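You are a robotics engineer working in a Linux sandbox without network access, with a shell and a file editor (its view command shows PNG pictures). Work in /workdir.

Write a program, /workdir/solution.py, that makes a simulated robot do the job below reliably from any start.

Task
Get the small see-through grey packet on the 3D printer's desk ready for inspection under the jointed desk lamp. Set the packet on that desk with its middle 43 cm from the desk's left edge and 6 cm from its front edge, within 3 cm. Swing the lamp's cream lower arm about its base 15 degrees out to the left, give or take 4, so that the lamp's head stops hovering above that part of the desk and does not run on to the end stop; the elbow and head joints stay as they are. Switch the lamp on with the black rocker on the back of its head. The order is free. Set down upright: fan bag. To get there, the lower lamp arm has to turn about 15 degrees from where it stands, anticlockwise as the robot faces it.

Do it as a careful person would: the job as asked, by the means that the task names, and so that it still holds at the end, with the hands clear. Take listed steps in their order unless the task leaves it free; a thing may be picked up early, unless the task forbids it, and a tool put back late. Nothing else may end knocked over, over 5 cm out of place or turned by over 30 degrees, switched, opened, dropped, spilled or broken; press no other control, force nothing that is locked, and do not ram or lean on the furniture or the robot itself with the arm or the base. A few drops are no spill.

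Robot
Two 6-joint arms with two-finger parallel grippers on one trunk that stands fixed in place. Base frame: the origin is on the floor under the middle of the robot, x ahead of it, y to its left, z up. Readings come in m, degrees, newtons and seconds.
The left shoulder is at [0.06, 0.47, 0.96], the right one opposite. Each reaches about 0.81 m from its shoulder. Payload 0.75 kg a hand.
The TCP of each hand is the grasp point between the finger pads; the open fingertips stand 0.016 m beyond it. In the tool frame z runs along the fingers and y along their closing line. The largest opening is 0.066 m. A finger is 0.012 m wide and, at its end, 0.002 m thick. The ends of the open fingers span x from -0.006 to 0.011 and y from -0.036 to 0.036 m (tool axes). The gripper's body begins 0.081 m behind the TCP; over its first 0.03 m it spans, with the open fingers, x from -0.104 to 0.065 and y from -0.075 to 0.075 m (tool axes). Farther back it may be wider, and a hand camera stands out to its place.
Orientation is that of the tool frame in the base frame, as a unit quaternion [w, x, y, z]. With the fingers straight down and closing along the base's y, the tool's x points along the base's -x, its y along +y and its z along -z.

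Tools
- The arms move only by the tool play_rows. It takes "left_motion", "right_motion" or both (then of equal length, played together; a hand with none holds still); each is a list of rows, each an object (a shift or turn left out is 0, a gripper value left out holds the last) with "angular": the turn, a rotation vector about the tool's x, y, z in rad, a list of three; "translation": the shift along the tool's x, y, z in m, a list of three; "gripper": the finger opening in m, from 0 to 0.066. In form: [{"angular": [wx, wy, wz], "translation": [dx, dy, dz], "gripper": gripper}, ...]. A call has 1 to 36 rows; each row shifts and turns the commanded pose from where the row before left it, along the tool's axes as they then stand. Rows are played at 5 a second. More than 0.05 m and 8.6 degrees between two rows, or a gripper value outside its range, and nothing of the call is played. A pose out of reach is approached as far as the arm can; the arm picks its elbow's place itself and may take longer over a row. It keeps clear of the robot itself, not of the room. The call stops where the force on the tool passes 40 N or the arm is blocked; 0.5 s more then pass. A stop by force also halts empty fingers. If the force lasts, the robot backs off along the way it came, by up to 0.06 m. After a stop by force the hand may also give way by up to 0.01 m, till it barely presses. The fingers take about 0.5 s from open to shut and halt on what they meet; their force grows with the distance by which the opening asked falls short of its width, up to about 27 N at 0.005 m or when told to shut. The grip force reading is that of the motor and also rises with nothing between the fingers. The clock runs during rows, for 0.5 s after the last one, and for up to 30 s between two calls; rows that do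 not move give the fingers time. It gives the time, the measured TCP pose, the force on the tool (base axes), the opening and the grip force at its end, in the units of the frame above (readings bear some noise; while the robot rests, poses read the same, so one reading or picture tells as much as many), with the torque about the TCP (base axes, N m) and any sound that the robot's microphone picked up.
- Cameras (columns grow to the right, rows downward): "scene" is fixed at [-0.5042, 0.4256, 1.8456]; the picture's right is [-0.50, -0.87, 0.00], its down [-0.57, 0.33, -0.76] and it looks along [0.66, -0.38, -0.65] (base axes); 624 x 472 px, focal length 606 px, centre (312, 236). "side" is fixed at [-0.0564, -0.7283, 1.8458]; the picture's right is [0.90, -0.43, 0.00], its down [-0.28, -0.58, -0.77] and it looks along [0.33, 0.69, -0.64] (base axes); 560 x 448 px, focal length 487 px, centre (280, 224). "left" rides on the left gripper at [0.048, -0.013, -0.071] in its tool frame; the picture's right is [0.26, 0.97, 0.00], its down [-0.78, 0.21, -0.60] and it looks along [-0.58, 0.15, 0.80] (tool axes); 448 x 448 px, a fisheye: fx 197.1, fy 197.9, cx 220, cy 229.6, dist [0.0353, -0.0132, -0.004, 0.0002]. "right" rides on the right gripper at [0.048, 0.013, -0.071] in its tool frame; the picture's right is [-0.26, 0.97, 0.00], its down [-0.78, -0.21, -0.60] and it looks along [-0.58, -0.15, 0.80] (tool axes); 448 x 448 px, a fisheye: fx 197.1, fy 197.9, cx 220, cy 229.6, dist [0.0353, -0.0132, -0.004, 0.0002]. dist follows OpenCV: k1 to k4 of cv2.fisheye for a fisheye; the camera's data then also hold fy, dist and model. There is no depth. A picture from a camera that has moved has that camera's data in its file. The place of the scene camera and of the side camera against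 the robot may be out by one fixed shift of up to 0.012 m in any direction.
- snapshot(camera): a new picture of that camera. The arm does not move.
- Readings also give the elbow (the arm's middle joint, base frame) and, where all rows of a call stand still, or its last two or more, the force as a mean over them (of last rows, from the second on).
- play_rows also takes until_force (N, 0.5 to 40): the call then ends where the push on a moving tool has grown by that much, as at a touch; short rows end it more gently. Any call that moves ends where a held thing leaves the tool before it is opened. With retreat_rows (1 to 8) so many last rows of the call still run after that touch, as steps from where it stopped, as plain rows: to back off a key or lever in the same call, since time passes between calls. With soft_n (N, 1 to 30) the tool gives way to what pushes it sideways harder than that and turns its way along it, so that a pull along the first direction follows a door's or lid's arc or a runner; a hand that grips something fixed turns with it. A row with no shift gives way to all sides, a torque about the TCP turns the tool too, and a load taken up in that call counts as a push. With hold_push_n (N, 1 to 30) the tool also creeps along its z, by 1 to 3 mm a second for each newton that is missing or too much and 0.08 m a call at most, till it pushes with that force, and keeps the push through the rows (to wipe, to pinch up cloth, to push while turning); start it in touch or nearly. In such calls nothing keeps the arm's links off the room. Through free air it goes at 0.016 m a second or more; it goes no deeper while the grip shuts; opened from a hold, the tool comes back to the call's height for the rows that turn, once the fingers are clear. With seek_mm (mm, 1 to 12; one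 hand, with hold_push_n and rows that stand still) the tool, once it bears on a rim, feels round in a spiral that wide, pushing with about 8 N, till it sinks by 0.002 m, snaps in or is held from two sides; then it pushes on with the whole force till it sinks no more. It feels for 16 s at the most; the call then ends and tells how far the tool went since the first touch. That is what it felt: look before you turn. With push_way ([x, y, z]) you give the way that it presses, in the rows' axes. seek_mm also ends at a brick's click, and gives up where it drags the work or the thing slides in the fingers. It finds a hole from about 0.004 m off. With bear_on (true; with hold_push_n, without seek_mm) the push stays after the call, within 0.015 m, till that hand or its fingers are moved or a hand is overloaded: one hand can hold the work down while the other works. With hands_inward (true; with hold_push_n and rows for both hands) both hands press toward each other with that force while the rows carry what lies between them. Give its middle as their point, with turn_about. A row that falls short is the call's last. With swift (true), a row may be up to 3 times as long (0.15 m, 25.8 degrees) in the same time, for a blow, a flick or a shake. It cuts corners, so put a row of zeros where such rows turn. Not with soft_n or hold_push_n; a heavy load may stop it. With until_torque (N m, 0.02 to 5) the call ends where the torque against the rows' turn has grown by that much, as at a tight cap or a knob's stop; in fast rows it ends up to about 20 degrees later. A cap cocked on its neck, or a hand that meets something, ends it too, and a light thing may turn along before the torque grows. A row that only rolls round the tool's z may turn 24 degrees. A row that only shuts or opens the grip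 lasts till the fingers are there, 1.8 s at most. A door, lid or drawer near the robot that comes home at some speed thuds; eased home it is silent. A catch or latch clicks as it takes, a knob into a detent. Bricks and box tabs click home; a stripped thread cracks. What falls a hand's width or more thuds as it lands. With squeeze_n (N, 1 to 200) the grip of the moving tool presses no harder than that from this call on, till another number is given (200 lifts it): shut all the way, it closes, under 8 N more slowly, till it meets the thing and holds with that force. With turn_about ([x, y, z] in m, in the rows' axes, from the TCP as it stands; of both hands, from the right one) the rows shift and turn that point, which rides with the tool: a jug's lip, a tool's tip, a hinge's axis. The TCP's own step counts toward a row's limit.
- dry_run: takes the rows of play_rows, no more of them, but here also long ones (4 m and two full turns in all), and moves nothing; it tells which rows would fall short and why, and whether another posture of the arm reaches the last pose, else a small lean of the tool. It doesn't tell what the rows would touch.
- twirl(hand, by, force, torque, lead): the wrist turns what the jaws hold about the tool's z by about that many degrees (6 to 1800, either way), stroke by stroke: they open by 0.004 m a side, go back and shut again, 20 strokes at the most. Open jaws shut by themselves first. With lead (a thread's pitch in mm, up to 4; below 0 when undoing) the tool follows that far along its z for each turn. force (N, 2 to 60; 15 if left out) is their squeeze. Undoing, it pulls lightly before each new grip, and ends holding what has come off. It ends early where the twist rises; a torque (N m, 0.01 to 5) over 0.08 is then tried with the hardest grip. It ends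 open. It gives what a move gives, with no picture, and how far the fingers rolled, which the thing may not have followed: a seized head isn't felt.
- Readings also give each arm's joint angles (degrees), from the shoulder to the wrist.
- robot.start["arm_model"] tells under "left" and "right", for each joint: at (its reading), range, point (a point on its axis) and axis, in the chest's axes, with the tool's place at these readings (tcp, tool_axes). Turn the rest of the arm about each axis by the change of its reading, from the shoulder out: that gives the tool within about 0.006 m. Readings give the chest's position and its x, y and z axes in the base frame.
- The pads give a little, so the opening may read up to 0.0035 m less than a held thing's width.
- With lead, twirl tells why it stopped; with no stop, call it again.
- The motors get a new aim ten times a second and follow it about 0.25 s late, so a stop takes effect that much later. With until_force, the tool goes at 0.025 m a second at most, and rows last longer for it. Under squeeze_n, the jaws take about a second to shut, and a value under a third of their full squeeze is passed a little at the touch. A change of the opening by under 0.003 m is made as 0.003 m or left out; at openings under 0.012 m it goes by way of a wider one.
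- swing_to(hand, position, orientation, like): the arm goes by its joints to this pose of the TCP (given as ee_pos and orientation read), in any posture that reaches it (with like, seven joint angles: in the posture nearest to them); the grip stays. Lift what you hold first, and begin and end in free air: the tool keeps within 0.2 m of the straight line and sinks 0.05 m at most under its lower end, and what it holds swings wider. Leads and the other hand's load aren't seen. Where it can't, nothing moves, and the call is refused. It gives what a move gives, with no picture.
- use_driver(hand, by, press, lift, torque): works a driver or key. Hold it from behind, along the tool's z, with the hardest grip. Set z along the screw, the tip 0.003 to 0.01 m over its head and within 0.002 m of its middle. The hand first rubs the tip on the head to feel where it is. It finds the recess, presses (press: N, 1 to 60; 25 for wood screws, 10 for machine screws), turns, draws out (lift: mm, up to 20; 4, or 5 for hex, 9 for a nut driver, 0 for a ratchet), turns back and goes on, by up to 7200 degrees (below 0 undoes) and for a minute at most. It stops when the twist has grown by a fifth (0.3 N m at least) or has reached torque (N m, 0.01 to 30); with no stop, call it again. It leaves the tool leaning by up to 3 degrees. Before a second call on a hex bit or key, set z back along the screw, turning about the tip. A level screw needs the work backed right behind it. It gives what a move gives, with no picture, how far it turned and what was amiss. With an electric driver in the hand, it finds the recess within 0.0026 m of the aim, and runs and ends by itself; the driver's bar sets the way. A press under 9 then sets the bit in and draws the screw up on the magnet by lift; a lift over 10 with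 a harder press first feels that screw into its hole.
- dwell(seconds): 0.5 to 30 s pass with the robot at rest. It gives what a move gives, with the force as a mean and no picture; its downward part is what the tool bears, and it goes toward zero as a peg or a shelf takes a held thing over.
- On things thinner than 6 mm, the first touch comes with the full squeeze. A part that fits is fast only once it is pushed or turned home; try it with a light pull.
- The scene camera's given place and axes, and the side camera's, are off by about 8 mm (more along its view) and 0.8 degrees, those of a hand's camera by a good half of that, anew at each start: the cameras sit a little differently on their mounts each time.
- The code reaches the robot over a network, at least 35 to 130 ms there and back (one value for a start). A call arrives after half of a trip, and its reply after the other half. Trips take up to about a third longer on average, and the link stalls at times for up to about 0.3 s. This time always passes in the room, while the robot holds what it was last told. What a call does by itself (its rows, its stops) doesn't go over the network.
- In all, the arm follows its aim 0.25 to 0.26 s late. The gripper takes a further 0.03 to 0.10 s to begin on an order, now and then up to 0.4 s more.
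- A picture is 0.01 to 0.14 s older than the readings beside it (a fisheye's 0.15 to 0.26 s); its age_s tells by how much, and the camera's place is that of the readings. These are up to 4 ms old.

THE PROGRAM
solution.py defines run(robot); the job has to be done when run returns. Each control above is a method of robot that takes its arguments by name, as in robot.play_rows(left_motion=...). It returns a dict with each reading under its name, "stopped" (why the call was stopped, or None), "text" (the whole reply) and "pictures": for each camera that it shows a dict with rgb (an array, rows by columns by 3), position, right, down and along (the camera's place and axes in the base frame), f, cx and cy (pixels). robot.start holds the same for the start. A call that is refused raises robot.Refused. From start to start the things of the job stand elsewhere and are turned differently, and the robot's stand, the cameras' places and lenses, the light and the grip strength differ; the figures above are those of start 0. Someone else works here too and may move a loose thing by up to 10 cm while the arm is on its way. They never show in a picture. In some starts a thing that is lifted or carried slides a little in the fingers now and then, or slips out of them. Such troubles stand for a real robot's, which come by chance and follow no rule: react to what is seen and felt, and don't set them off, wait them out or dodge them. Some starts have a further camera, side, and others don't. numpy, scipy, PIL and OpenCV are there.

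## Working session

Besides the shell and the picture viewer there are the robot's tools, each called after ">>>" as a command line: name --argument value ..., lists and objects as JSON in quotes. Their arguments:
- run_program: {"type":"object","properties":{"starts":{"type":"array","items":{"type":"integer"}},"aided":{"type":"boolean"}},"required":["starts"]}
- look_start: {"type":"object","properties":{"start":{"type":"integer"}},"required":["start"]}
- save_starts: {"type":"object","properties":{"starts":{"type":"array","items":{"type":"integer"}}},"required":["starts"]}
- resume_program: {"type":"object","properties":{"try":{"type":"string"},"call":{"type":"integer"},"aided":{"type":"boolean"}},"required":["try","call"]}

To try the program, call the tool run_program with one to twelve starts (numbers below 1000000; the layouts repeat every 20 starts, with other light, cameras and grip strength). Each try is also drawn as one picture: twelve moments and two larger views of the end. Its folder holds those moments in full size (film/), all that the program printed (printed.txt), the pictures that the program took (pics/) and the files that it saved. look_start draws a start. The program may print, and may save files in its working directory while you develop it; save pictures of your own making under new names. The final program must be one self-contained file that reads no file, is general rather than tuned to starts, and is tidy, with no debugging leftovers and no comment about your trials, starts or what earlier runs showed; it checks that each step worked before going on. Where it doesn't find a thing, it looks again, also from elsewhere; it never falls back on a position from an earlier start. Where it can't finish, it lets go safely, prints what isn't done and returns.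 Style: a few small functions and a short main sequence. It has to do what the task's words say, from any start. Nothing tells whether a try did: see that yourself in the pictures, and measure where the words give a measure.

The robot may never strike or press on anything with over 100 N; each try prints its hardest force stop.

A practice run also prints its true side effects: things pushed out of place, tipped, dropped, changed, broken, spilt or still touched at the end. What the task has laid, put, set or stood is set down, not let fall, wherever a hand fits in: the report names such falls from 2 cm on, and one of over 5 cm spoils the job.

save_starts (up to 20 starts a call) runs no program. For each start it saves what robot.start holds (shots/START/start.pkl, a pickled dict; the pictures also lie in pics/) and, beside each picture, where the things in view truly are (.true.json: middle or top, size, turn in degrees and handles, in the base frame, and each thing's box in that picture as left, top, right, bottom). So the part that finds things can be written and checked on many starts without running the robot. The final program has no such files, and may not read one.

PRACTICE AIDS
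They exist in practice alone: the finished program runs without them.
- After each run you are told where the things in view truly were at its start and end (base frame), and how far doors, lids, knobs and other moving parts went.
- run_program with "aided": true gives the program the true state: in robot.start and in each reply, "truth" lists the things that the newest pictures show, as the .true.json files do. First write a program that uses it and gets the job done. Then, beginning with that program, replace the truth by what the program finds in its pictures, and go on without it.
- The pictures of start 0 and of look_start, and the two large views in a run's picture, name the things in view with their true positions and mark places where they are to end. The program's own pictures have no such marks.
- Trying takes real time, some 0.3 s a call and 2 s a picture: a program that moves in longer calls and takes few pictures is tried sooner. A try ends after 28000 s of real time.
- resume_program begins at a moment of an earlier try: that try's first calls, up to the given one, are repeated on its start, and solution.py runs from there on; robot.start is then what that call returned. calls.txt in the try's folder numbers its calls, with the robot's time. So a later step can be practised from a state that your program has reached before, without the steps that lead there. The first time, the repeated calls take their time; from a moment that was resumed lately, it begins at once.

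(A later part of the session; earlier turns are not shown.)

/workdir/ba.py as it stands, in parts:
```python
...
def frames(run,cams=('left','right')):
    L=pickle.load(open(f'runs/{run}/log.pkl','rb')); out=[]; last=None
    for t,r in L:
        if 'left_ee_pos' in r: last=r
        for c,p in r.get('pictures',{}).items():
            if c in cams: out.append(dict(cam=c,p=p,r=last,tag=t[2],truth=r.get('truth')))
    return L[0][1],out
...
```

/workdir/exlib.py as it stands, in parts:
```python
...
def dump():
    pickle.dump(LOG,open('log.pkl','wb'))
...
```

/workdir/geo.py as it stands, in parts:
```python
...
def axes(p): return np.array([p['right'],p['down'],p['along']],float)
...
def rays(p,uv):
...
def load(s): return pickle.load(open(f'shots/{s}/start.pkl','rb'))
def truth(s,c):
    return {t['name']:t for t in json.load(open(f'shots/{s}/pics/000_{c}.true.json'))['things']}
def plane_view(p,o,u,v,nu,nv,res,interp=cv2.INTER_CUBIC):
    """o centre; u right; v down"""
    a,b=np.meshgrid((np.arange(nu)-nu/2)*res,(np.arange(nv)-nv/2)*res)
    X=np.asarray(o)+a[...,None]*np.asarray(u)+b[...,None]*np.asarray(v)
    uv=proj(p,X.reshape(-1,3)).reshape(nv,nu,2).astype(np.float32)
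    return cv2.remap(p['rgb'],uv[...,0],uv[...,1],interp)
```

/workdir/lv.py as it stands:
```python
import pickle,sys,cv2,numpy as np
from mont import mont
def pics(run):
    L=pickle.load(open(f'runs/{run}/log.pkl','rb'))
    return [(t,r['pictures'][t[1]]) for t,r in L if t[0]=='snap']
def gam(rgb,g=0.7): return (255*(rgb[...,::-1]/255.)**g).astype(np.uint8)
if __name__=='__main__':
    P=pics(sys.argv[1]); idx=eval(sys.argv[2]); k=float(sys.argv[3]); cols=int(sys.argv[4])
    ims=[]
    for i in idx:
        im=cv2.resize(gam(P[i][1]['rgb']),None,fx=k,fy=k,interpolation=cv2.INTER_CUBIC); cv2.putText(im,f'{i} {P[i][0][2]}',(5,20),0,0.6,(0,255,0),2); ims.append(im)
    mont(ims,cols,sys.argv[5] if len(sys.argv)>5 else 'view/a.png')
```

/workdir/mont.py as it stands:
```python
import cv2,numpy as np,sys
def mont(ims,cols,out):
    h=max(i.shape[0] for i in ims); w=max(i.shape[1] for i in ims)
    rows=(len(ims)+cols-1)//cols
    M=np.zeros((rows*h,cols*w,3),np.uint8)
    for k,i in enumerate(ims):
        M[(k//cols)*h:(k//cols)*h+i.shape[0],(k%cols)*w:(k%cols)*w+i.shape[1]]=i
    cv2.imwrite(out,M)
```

```bash
cd /workdir; grep -v -e 'upper lamp' -e 'lower lamp' runs/003_start0/printed.txt | sed -e 's/  */ /g' | cut -c1-260 | head -75; python3 lv.py 003_start0 '[2,3,4,5,7,8,9,10,12]' 1.2 3 view/a.png
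```

```text
left to [0.22 0.44 1.08] err [ 1.4 -0.4 -0.7] rot [0.3 0.3 0.1] q [11.0, -36.7, 0.0, 118.4, -0.3, 98.6, 11.0] F [8.3, -0.2, 7.9] w 0.066 None t 1.8 0.1 []
left to [0.24 0.32 0.95] err [0.3 1.1 2.6] rot [-0.1 -0.5 0.3] q [55.2, -26.7, 0.0, 139.2, -21.3, 60.3, 75.0] F [-0.2, 0.7, 7.1] w 0.066 None t 4.0 0.1 []
left pre0.1 to [0.2717 0.2868 0.8496] err [3.7022 0.7619 2.0956] rot [ 0. -0.4 0.4] q [66.9, 1.2, 0.0, 147.0, -66.1, 43.7, 132.0] F [0.8, 0.3, 7.3] w 0.066 None t 6.2 0.0 []
 truth fan bag {'centre': [0.289, 0.272, 0.773], 'tilt': 0, 'yaw': 146.0, 'foot_top_z': [0.75, 0.796]}
left pre0.05 to [0.3033 0.2924 0.8113] err [1.4511 3.4809 1.5978] rot [ 0.4 -0.3 0. ] q [59.3, 11.1, 0.0, 146.6, -82.1, 37.8, 143.7] F [-6.0, 7.3, 6.2] w 0.066 None t 7.9 0.1 []
 truth fan bag {'centre': [0.289, 0.272, 0.773], 'tilt': 0, 'yaw': 146.0, 'foot_top_z': [0.75, 0.796]}
left pre0.0 to [0.335 0.298 0.773] err [1. 2.7 1.7] rot [ 0.5 -0.2 0.1] q [52.3, 21.7, 0.0, 143.3, -98.6, 35.6, 155.9] F [-6.3, 5.5, 8.1] w 0.066 None t 9.5 0.1 []
 truth fan bag {'centre': [0.289, 0.272, 0.773], 'tilt': 0, 'yaw': 146.0, 'foot_top_z': [0.75, 0.796]}
left shut to [0.335 0.298 0.773] err [1.9 1.7 0.5] rot [ 0.5 0. -0. ] q [52.1, 21.9, 0.0, 143.0, -98.6, 35.3, 155.6] F [-0.9, 3.5, 2.3] w 0.0003 None t 14.9 0.0 []
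 truth fan bag {'centre': [0.289, 0.272, 0.773], 'tilt': 0, 'yaw': 146.0, 'foot_top_z': [0.75, 0.796]}
left lift to [0.335 0.298 0.793] err [ 1.6 3.6 -5.5] rot [1.5 0.4 0.1] q [52.2, 18.6, 0.0, 143.0, -92.3, 35.2, 148.0] F [4.5, -5.4, -12.1] w 0.0003 None t 16.6 0.1 []
 truth fan bag {'centre': [0.289, 0.272, 0.773], 'tilt': 0, 'yaw': 146.0, 'foot_top_z': [0.75, 0.796]}
left carry to [0.31 0.22 0.793] err [2.4 3.7 0. ] rot [ 0.1 -0.1 0.1] q [65.0, 21.9, 0.0, 132.5, -73.7, 40.6, 139.7] F [-2.3, 10.0, 4.5] w 0.0003 None t 18.8 0.0 []
 truth fan bag {'centre': [0.289, 0.272, 0.773], 'tilt': 0, 'yaw': 146.0, 'foot_top_z': [0.75, 0.796]}
left down to [0.31 0.22 0.773] err [2.7 4.5 1.1] rot [ 0.6 -0.3 0.1] q [65.0, 25.8, 0.0, 132.0, -77.4, 40.1, 144.4] F [-3.2, 7.8, 7.1] w 0.0003 None t 20.9 0.0 []
 truth fan bag {'centre': [0.289, 0.272, 0.773], 'tilt': 0, 'yaw': 146.0, 'foot_top_z': [0.75, 0.796]}
left open to [0.31 0.22 0.773] err [3.1 3.4 0.9] rot [ 0.4 -0.4 0.3] q [65.1, 25.9, 0.0, 131.8, -77.3, 40.0, 144.6] F [-2.9, 5.3, 7.6] w 0.0655 None t 22.5 0.0 []
 truth fan bag {'centre': [0.281, 0.292, 0.773], 'tilt': 0, 'yaw': 155.0, 'foot_top_z': [0.75, 0.796]}
left back to [0.2467 0.2088 0.8496] err [ 2.9022 2.2619 -7.0044] rot [1.2 0.1 0.3] q [77.5, 11.9, 0.0, 133.2, -56.4, 50.8, 130.6] F [4.1, -7.9, -10.5] w 0.0655 None t 24.7 0.1 []
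 truth fan bag {'centre': [0.278, 0.293, 0.773], 'tilt': 0, 'yaw': 152.0, 'foot_top_z': [0.75, 0.796]}
left to [0.2 0.3 1.05] err [ 0.6 0.6 -6.4] rot [ 1.5 -0.4 -0.3] q [77.1, -34.6, 0.0, 129.3, -30.2, 80.5, 80.2] F [0.2, -1.9, -8.6] w 0.0276 None t 27.5 0.0 []
left to [0.13 0.25 1.25] err [-1. 0.2 -4. ] rot [ 0.6 -0.4 0.2] q [118.1, -24.5, 0.0, 97.5, -64.4, 114.2, 82.8] F [5.4, 5.9, -10.7] w 0.0 None t 30.1 21.3 []
left sw0.08 to [0.111 0.098 1.3128] err [-3.9945 -2.9 -3.4674] rot [ 0.7 -0.4 -0.4] q [109.8, 17.5, 0.0, 39.4, -78.0, 118.9, 63.5] F [4.6, 14.7, -12.7] w 0.0 None t 33.0 21.0 []
 truth desk lamp head {'centre': [0.257, 0.093, 1.228], 'now': -0.0}
 truth desk lamp switch {'centre': [0.195, 0.098, 1.267], 'now': -12.0}
left sw0.05 to [0.1382 0.098 1.3001] err [ -6.4837 -11.3 -12.5888] rot [ 2.2 -0.8 -0.1] q [106.0, 14.7, 0.0, 48.7, -74.1, 114.9, 68.1] F [-7.5, -21.2, 14.4] w 0.0 None t 34.4 21.2 []
 truth desk lamp head {'centre': [0.257, 0.093, 1.228], 'now': -0.0}
 truth desk lamp switch {'centre': [0.195, 0.098, 1.267], 'now': -12.0}
left sw0.03 to [0.1563 0.098 1.2916] err [ -5.9098 -10.5 -12.4364] rot [ 2.2 -0.7 -0.1] q [103.4, 12.2, 0.0, 54.0, -72.0, 111.9, 70.3] F [-6.6, -20.0, 13.6] w 0.0 None t 35.9 20.9 []
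 truth desk lamp head {'centre': [0.257, 0.093, 1.228], 'now': -0.0}
 truth desk lamp switch {'centre': [0.195, 0.098, 1.267], 'now': -12.0}
left sw0.015 to [0.1699 0.098 1.2853] err [ -5.2045 -10.2 -11.4972] rot [ 2.2 -0.7 -0.1] q [101.3, 10.8, 0.0, 57.1, -70.8, 109.5, 71.5] F [-4.8, -18.9, 12.9] w 0.0 None t 37.1 20.7 []
 truth desk lamp head {'centre': [0.257, 0.093, 1.228], 'now': -0.0}
 truth desk lamp switch {'centre': [0.195, 0.098, 1.267], 'now': -12.0}
left sw0.008 to [0.1762 0.098 1.2823] err [ -5.9486 -11. -11.6388] rot [ 2.2 -0.5 -0.2] q [100.5, 10.3, 0.0, 58.3, -70.1, 108.5, 71.9] F [-6.6, -18.4, 12.3] w 0.0 None t 38.3 21.0 []
 truth desk lamp head {'centre': [0.257, 0.093, 1.228], 'now': -0.0}
 truth desk lamp switch {'centre': [0.195, 0.098, 1.267], 'now': -12.0}
left sw0.004 to [0.1799 0.098 1.2806] err [ -9.2738 -10.8 -10.3484] rot [ 1.9 -0.4 -0.8] q [100.5, 9.8, 0.0, 59.1, -69.8, 107.8, 72.3] F [-10.3, -18.2, 13.5] w 0.0 None t 39.6 21.0 []
 truth desk lamp head {'centre': [0.257, 0.093, 1.228], 'now': -0.1}
 truth desk lamp switch {'centre': [0.195, 0.098, 1.267], 'now': -12.0}
left sw0 to [0.1835 0.098 1.279 ] err [-12.5991 -10.5 -9.3579] rot [ 1.8 -0.3 -1.1] q [100.5, 9.4, 0.0, 59.6, -69.5, 107.5, 72.5] F [-13.6, -14.2, 13.5] w 0.0 None t 40.8 20.7 []
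 truth desk lamp head {'centre': [0.257, 0.094, 1.227], 'now': -0.2}
 truth desk lamp switch {'centre': [0.195, 0.099, 1.266], 'now': -12.0}
left sw-0.003 to [0.1862 0.098 1.2777] err [-15.018 -10. -9.09 ] rot [ 1.6 -0.1 -1.4] q [100.4, 8.9, 0.0, 60.4, -69.1, 107.0, 72.9] F [-16.2, -13.7, 15.1] w 0.0 None t 42.0 20.5 []
 truth desk lamp head {'centre': [0.257, 0.094, 1.226], 'now': -0.2}
 truth desk lamp switch {'centre': [0.195, 0.099, 1.265], 'now': -12.0}
left sw-0.006 to [0.1889 0.098 1.2764] err [-17.6369 -9.9 -8.3222] rot [ 1.5 0. -1.7] q [100.4, 8.7, 0.0, 60.7, -68.8, 106.8, 73.0] F [-20.7, -11.3, 14.1] w 0.0 None t 43.3 20.9 []
 truth desk lamp head {'centre': [0.257, 0.094, 1.226], 'now': -0.4}
 truth desk lamp switch {'centre': [0.195, 0.099, 1.264], 'now': -12.0}
left sw-0.009 to [0.1917 0.098 1.2752] err [-20.0558 -9.5 -8.0543] rot [ 1.4 0.3 -2.1] q [100.4, 8.3, 0.0, 61.4, -68.4, 106.3, 73.2] F [-24.1, -10.5, 15.4] w 0.0 None t 44.5 21.1 []
 truth desk lamp head {'centre': [0.257, 0.094, 1.225], 'now': -0.5}
 truth desk lamp switch {'centre': [0.195, 0.1, 1.263], 'now': -12.0}
left off to [0.1382 0.098 1.3001] err [-2.0837 -2.2 -3.6888] rot [ 0.6 -0.3 -0.1] q [105.7, 12.8, 0.0, 49.3, -73.8, 114.6, 68.3] F [5.3, 17.4, -14.6] w 0.0 None t 46.1 21.0 ['heard: click']
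 truth desk lamp head {'centre': [0.257, 0.094, 1.227], 'now': 0.9}
 truth desk lamp switch {'centre': [0.196, 0.098, 1.267], 'now': 12.0}
left to [0.12 0.4 1.25] err [ 1.6 -84.8 12. ] rot [-0. -4.7 5. ] q [129.8, -33.8, 0.0, 97.0, -63.9, 125.3, 78.3] F [-2.4, -7.7, 9.0] w 0.0 None t 48.7 21.2 []
right to [ 0.22 -0.45 1.12] err [ 1.2 0.7 -0.2] rot [ 0. 0.6 -0.1] q [7.2, -35.2, 0.0, 109.7, 0.1, 106.1, 7.3] F [7.0, -0.5, 8.3] w 0.066 None t 50.5 0.1 []
right look to [ 0.156 -0.2644 1.048 ] err [-0.0461 -1.1216 0.0668] rot [0.2 0. 0.1] q [118.2, -23.5, 0.0, 143.8, -65.8, 96.0, 155.0] F [1.5, 0.3, 3.8] w 0.066 None t 53.5 0.0 []
right near to [ 0.2406 -0.2495 1.0211] err [ 0.2816 -0.9449 2.2892] rot [-0.1 -0.3 -0.2] q [92.2, -21.3, 0.0, 147.9, -80.4, 74.0, 154.5] F [-4.4, 0.9, 6.7] w 0.066 None t 55.3 0.0 []
right at to [ 0.297 -0.2395 1.0032] err [-0.6 -2.9938 -0.3625] rot [-0.7 -0.2 -0.2] q [76.1, -14.8, 0.0, 147.4, -92.5, 61.3, 159.4] F [-5.4, -8.9, 1.9] w 0.066 None t 57.3 0.1 []
 truth desk lamp head {'centre': [0.257, 0.094, 1.227], 'now': 0.9}
 truth desk lamp switch {'centre': [0.196, 0.098, 1.267], 'now': 12.0}
right shut to [ 0.297 -0.2395 1.0032] err [ 1.3 -6.3938 -3.2625] rot [-0.6 0.3 -1.3] q [75.6, -14.5, 0.0, 147.4, -91.8, 61.3, 159.6] F [-4.4, -4.1, 0.0] w 0.0255 None t 60.5 13.7 []
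 truth desk lamp head {'centre': [0.257, 0.102, 1.222], 'now': 0.9}
 truth desk lamp switch {'centre': [0.196, 0.108, 1.262], 'now': 12.0}
right a26 to [ 0.297 -0.2288 1.0087] err [ 1.2 -8.6746 -4.8226] rot [-0. 0.6 -1.3] q [76.3, -13.5, 0.0, 144.9, -89.4, 61.9, 155.1] F [-4.0, -18.2, -2.3] w 0.0255 None t 62.2 13.6 []
 truth desk lamp head {'centre': [0.257, 0.119, 1.212], 'now': 0.8}
 truth desk lamp switch {'centre': [0.196, 0.126, 1.252], 'now': 12.0}
right a23 to [ 0.297 -0.2179 1.0137] err [ 1.3 -8.3318 -4.8161] rot [-0.3 0.7 -1.6] q [77.2, -11.7, 0.0, 141.5, -86.8, 63.3, 149.9] F [-2.9, -17.4, -2.6] w 0.0255 None t 63.8 13.4 []
 truth desk lamp head {'centre': [0.257, 0.141, 1.198], 'now': 0.8}
 truth desk lamp switch {'centre': [0.196, 0.15, 1.237], 'now': 12.0}
right a20 to [ 0.297 -0.2067 1.0181] err [ 1.2 -8.7354 -5.1293] rot [-0.1 0.3 -1.3] q [77.9, -10.0, 0.0, 138.6, -85.2, 64.5, 145.7] F [-1.3, -17.3, -3.3] w 0.0255 None t 65.5 13.5 []
 truth desk lamp head {'centre': [0.257, 0.161, 1.183], 'now': 0.7}
 truth desk lamp switch {'centre': [0.196, 0.172, 1.222], 'now': 12.0}
right a17 to [ 0.297 -0.1952 1.022 ] err [ 1.4 -7.9545 -5.1501] rot [-0.2 0.5 -1.4] q [78.6, -7.9, 0.0, 135.1, -82.9, 65.7, 140.5] F [-1.7, -17.7, -2.9] w 0.0255 None t 67.1 13.3 []
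```

View /workdir/view/a.png

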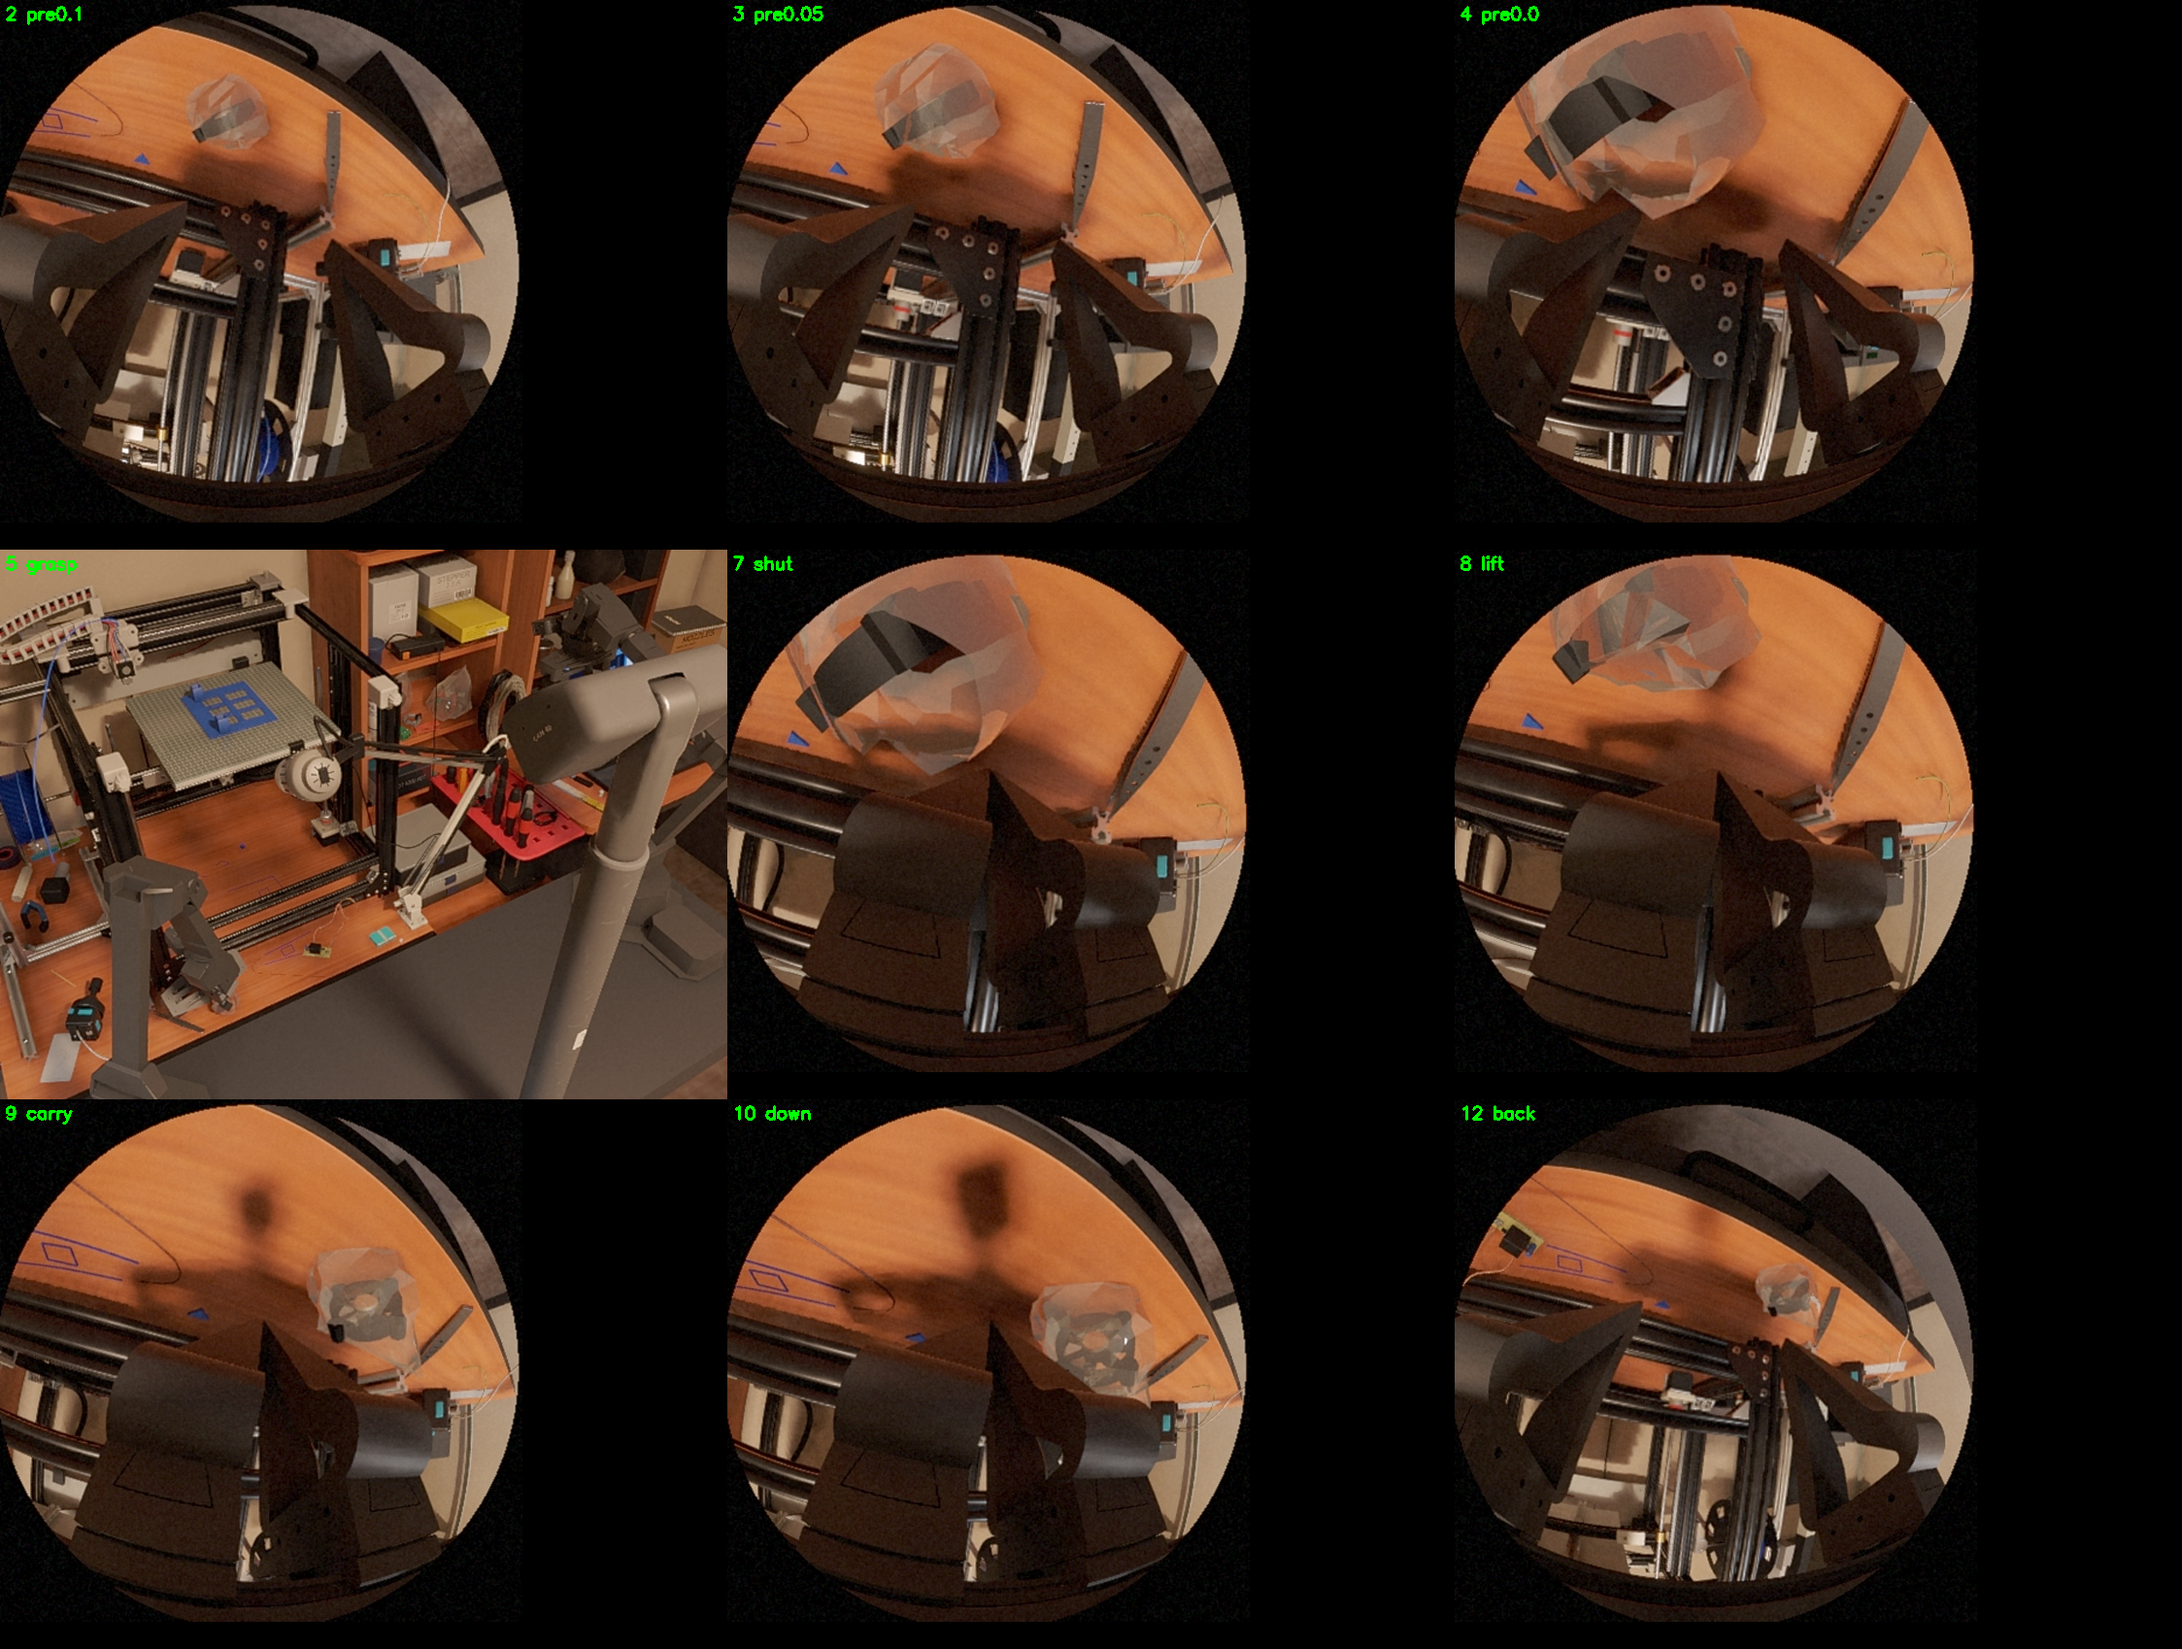

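```bash
cd /workdir; python3 -c "
from lv import *
print([(i,t[2]) for i,(t,p) in enumerate(pics('003_start0'))])"; python3 lv.py 003_start0 '[14,15,16,17,18,20,25,28,30]' 1.2 3 view/a.png
```

```text
[(0, 'a'), (1, 'b'), (2, 'pre0.1'), (3, 'pre0.05'), (4, 'pre0.0'), (5, 'grasp'), (6, 'grasp'), (7, 'shut'), (8, 'lift'), (9, 'carry'), (10, 'down'), (11, 'open'), (12, 'back'), (13, 'c'), (14, 'd'), (15, 'sw0.08'), (16, 'sw0.05'), (17, 'sw0.03'), (18, 'sw0.015'), (19, 'sw0.008'), (20, 'sw0.004'), (21, 'sw0'), (22, 'sw-0.003'), (23, 'sw-0.006'), (24, 'sw-0.009'), (25, 'off'), (26, 'on'), (27, 'e'), (28, 'look'), (29, 'near'), (30, 'at'), (31, 'shut'), (32, 'a26'), (33, 'a23'), (34, 'a20'), (35, 'a17'), (36, 'a14'), (37, 'open'), (38, 'back'), (39, 'look'), (40, 'end'), (41, 'end')]
```

View /workdir/view/a.png

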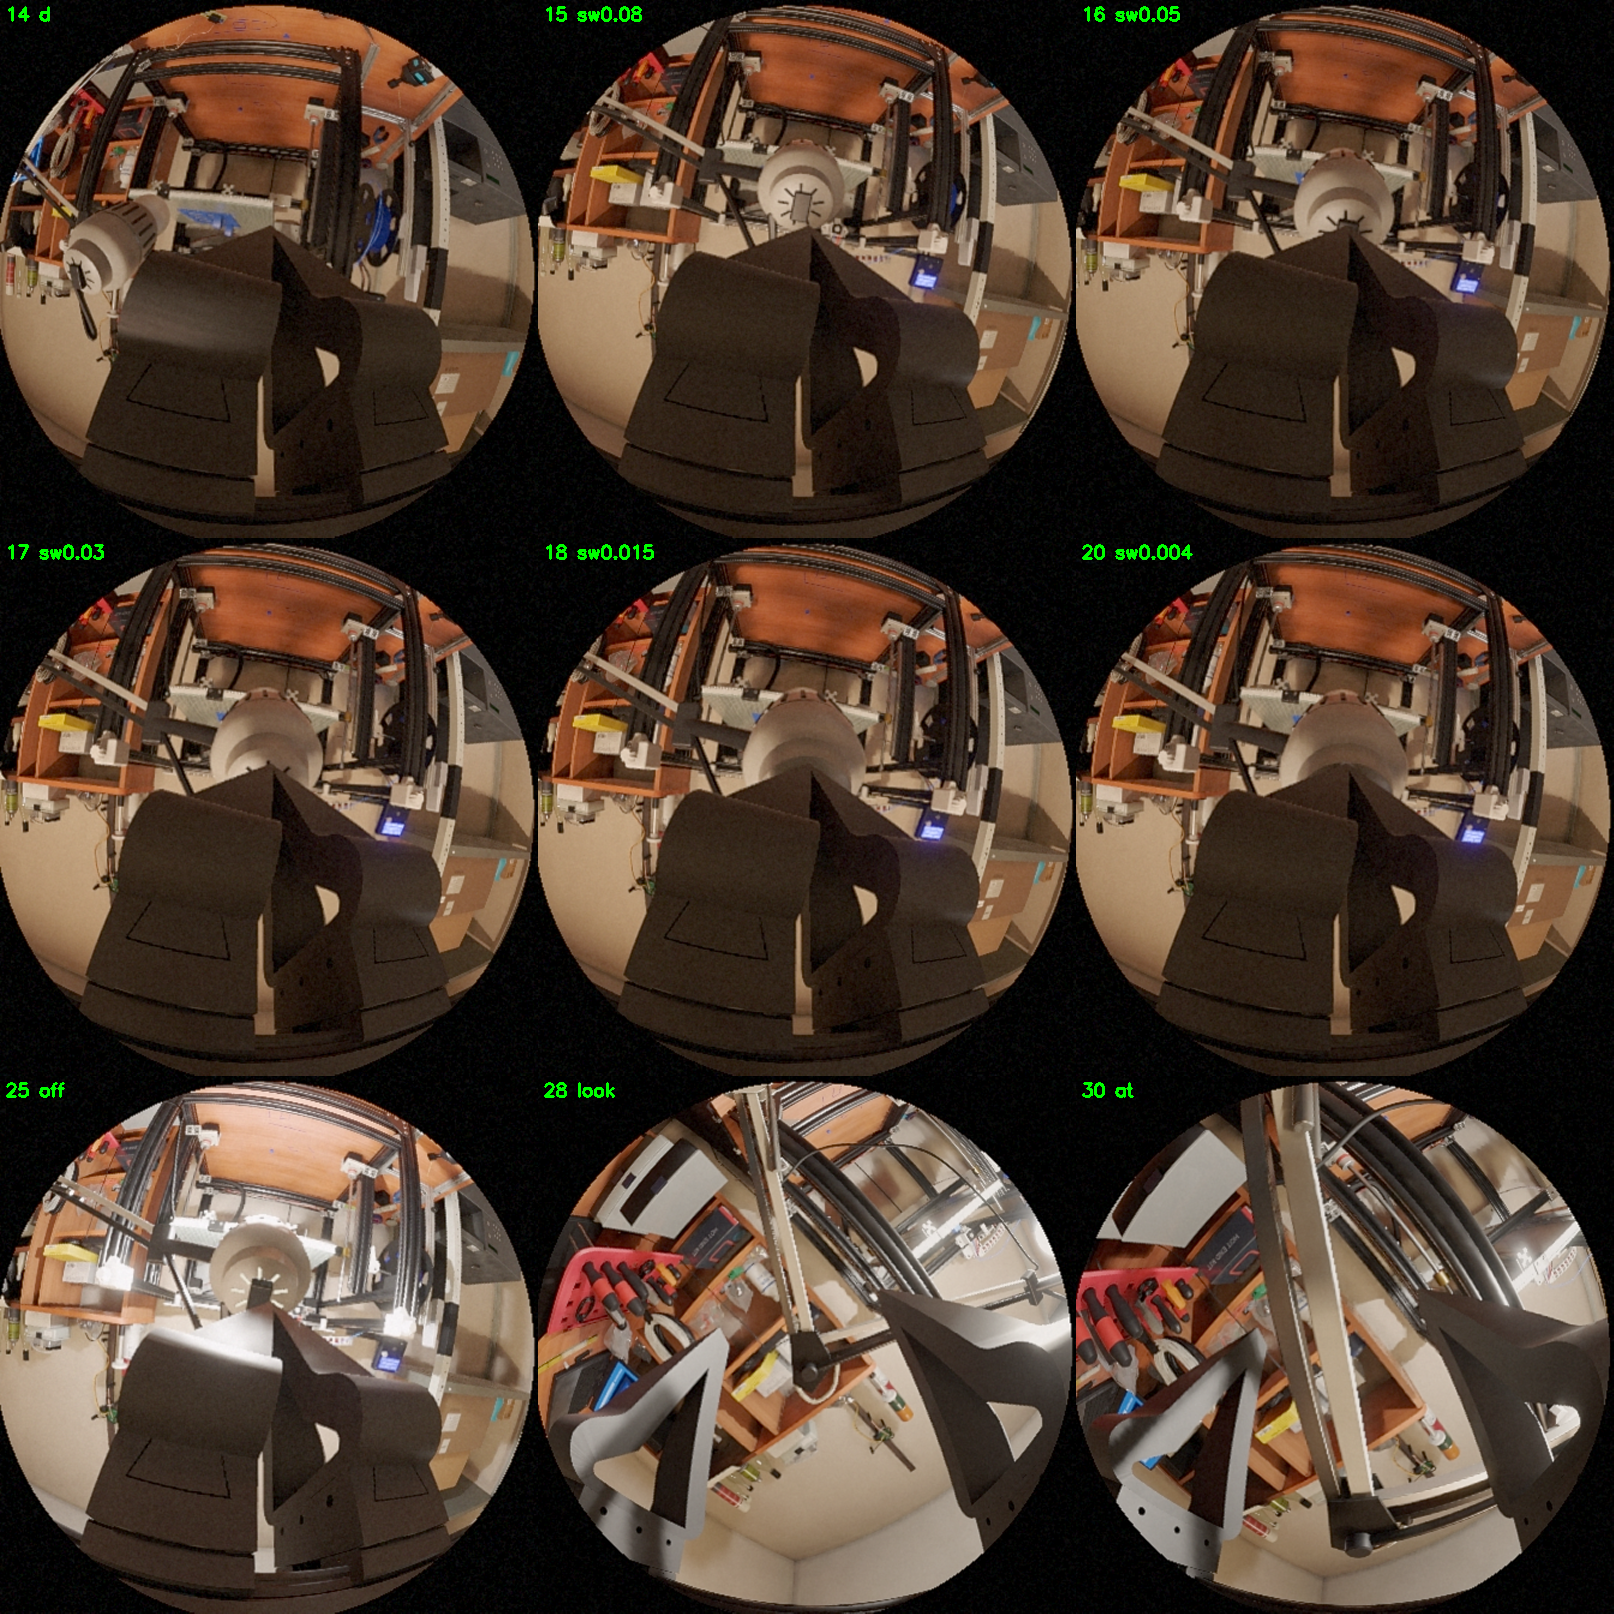

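```bash
cd /workdir; cat > lev.py <<'E'
from geo import *
from scipy.spatial.transform import Rotation as Rot
LSD=cv2.createLineSegmentDetector()
def segs(p,up=2):
    g=cv2.cvtColor(p['rgb'],cv2.COLOR_RGB2GRAY)
    g=(255*(g/255.)**0.6).astype(np.uint8)
    g=cv2.resize(g,None,fx=up,fy=up,interpolation=cv2.INTER_CUBIC)
    s=(LSD.detect(g)[0].reshape(-1,2,2)+0.5)/up-0.5
    L=np.linalg.norm(s[:,0]-s[:,1],axis=1)
    r=np.linalg.norm(s-[p['cx'],p['cy']],axis=2).max(1)
    k=(L>10)&(r<212)&(s[:,:,1].max(1)<395)
    return s[k],L[k]
def level(p,ret=False):
    s,L=segs(p)
    a,b=rays(p,s[:,0]),rays(p,s[:,1]); n=np.cross(a,b); n/=np.linalg.norm(n,axis=1)[:,None]
    g=np.radians(np.arange(-9,9.1,1.0)); W=np.stack(np.meshgrid(g,g,g),-1).reshape(-1,3)
    Rs=Rot.from_rotvec(W).as_matrix()
    e=np.abs(np.einsum('kij,nj->kni',Rs,n)).min(2)
    sc=(np.exp(-(e/0.018)**2)*L).sum(1)
    R=Rs[sc.argmax()]
    for it in range(10):
        m=n@R.T; ax=np.abs(m).argmin(1); e=m[np.arange(len(m)),ax]
        sig=np.hypot(0.003,0.3/L)
        w=1/sig**2/(1+(e/sig/2)**2)**2
        J=np.cross(m,np.eye(3)[ax])
        H=(J*w[:,None]).T@J
        R=Rot.from_rotvec(-np.linalg.solve(H,(J*(w*e)[:,None]).sum(0))).as_matrix()@R
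    if ret: return R,s,ax,np.abs(e)<2*sig,np.degrees(np.sqrt(np.diag(np.linalg.inv(H)))),sc
    return R
def turned(p,R,tcp):
    q=dict(p); q['right'],q['down'],q['along']=axes(p)@R.T; q['position']=tcp+R@(np.array(p['position'])-tcp); return q
if __name__=='__main__':
    np.set_printoptions(precision=2,suppress=True,linewidth=170)
    from tri import onz
    import time
    for s in range(20):
        d=load(s); p=d['pictures']['left']; T=truth(s,'left'); t0=time.time()
        R,sg,ax,inl,sd,sc=level(p,True); q=turned(p,R,np.array(d['left_ee_pos']))
        t=T['fan bag']; b=t['box']; uv=np.array([(b[0]+b[2])/2,(b[1]+b[3])/2])+0
        print(s,np.degrees(Rot.from_matrix(R).as_rotvec()),'sd',sd,len(sg),inl.sum(),'raw',(onz(p,uv,0.773)[0]-t['centre'])[:2]*1000,'lev',(onz(q,uv,0.773)[0]-t['centre'])[:2]*1000,'%.2f'%(time.time()-t0))
    from ba import frames
    st,F=frames('002_start0')
    for f in F:
        R,sg,ax,inl,sd,sc=level(f['p'],True); print(f['cam'],f['tag'],np.degrees(Rot.from_matrix(R).as_rotvec()),'sd',sd,len(sg),inl.sum())
E
python3 lev.py
```

```text
0 [-4.41  0.28 -2.54] sd [0.12 0.13 0.08] 274 165 raw [ 5.04 45.14] lev [-1.23 10.65] 0.24
1 [3.76 3.21 0.56] sd [0.11 0.14 0.08] 229 135 raw [ 19.98 -26.22] lev [-0.42  3.27] 0.16
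2 [0.32 0.45 1.8 ] sd [0.14 0.15 0.08] 216 126 raw [ 1.97 -1.05] lev [2.68 4.54] 0.14
3 [-0.62 -0.22  0.7 ] sd [0.13 0.13 0.08] 229 136 raw [-1.05  9.16] lev [2.18 5.35] 0.15
4 [ 3.49 -0.25 -0.1 ] sd [0.12 0.14 0.09] 220 128 raw [ -4.08 -31.64] lev [-4.27 -6.03] 0.14
5 [ 0.26 -0.91  4.35] sd [0.14 0.18 0.08] 188 90 raw [-23.77   0.31] lev [-7.28  8.13] 0.12
6 [-3.76 -0.7   1.41] sd [0.1  0.14 0.07] 225 117 raw [-11.27  34.77] lev [-2.63  8.52] 0.15
7 [ 1.26 -2.46 -1.27] sd [0.11 0.13 0.08] 257 147 raw [-15.92  -4.6 ] lev [-2.21  2.48] 0.17
8 [-2.27 -0.56  2.82] sd [0.12 0.14 0.08] 278 170 raw [-11.18  18.71] lev [-0.49  5.79] 0.17
9 [0.63 0.59 1.88] sd [0.12 0.15 0.08] 243 150 raw [ 4.54 -7.15] lev [ 4.3  -0.86] 0.15
10 [3.21 0.38 2.95] sd [0.1  0.12 0.08] 272 156 raw [ -6.56 -20.71] lev [0.87 3.65] 0.17
11 [-0.42 -2.39 -5.72] sd [0.1  0.13 0.08] 316 188 raw [-16.05  11.64] lev [-11.21   1.15] 0.20
12 [ 2.19 -1.18  0.72] sd [0.12 0.14 0.08] 231 135 raw [-16.59 -18.38] lev [-7.71 -2.11] 0.15
13 [ 3.82 -0.01  1.9 ] sd [0.13 0.14 0.08] 238 131 raw [ -4.7  -32.86] lev [-1.61 -3.16] 0.15
14 [-0.69  0.76  2.51] sd [0.14 0.15 0.08] 226 122 raw [2.46 2.76] lev [3.23 1.75] 0.15
15 [-1.39 -1.87  2.32] sd [0.1  0.12 0.08] 308 189 raw [-24.88  18.26] lev [-4.9   8.39] 0.19
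16 [ 0.41 -0.06 -2.73] sd [0.13 0.15 0.09] 219 114 raw [ 3.42 12.46] lev [-2.32 11.27] 0.14
17 [-2.28 -1.42  0.9 ] sd [0.1  0.12 0.08] 302 184 raw [-8.1  20.04] lev [3.47 3.58] 0.18
18 [ 1.8  -1.24  1.71] sd [0.15 0.16 0.09] 223 127 raw [-16.16  -4.86] lev [-4.62  9.28] 0.15
19 [-0.55 -1.37  4.09] sd [0.11 0.12 0.08] 255 142 raw [-20.73   8.21] lev [0.78 5.4 ] 0.16
right  [-2.67 -0.48  1.68] sd [0.1  0.14 0.09] 277 158
left  [-4.41  0.28 -2.54] sd [0.12 0.13 0.08] 274 165
left 0 [-4.28  0.77 -2.28] sd [0.1  0.13 0.1 ] 248 146
left 1 [-4.03 -0.66 -0.02] sd [0.12 0.16 0.09] 212 116
left 2 [-4.35  1.98 -0.12] sd [0.14 0.16 0.08] 205 119
left 3 [-3.55  3.49 -0.71] sd [0.11 0.15 0.09] 232 133
left 4 [-3.03  2.92  0.38] sd [0.14 0.16 0.11] 226 139
left 5 [-1.62  4.57  2.34] sd [0.09 0.15 0.11] 271 164
left 6 [-1.32  3.03  2.23] sd [0.07 0.17 0.11] 301 165
left 7 [-1.12  3.3   0.25] sd [0.08 0.13 0.1 ] 329 216
left 8 [ 3.09  3.35 -1.6 ] sd [0.12 0.15 0.15] 334 184
left 9 [ 3.67  3.08 -1.41] sd [0.1  0.16 0.19] 339 180
left 10 [ 3.18  4.64 -2.57] sd [0.09 0.12 0.17] 337 190
right 0 [-2.79 -0.7   1.7 ] sd [0.1  0.14 0.12] 250 134
right 1 [-1.83 -1.68 -0.25] sd [0.08 0.12 0.1 ] 370 214
right 2 [-1.3  -1.    2.02] sd [0.07 0.11 0.15] 393 207
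right 3 [-2.02 -0.89  3.83] sd [0.07 0.12 0.14] 381 219
```

```bash
cd /workdir; cat > t1.py <<'E'
from lev import *; from mont import mont; from tri import onz
import pickle
np.set_printoptions(precision=2,suppress=True,linewidth=170)
out=[]; E={k:[] for k in (0,0.05,0.071,0.1,0.15,0.2)}; Q=[]
for s in range(20):
    d=load(s); p=d['pictures']['left']; T=truth(s,'left'); R=level(p)
    t=T['fan bag']; b=t['box']; uv=np.array([(b[0]+b[2])/2,(b[1]+b[3])/2])
    for k in E:
        q=turned(p,R,np.array(d['left_ee_pos'])+[0,0,k]); E[k].append((onz(q,uv,0.773)[0]-t['centre'])[:2]*1000)
    q=turned(p,R,np.array(p['position'])); Q.append(q)
    v=plane_view(q,(0.36,0.37,0.75),(0,-1,0),(-1,0,0),460,160,0.002)
    f=v.astype(np.float32)+4; sat=(f[...,0]-f[...,2])/(f[...,0]+f[...,2])
    if s<10: out+= [v[...,::-1], cv2.applyColorMap(np.clip(sat*255,0,255).astype(np.uint8),cv2.COLORMAP_TURBO)]
    else: out+= [v[...,::-1], cv2.applyColorMap(np.clip(sat*255,0,255).astype(np.uint8),cv2.COLORMAP_TURBO)]
for k in E: print(k,np.mean(E[k],0),np.std(E[k],0))
pickle.dump(Q,open('startlev.pkl','wb'))
mont(out,4,'view/a.png')
E
python3 t1.py
```

```text
0 [-1.67  4.05] [4.01 4.57]
0.05 [-1.28  4.24] [3.6  3.76]
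0.071 [-1.11  4.32] [3.52 3.7 ]
0.1 [-0.88  4.44] [3.51 3.94]
0.15 [-0.49  4.63] [3.76 5.  ]
0.2 [-0.09  4.82] [4.28 6.53]
```

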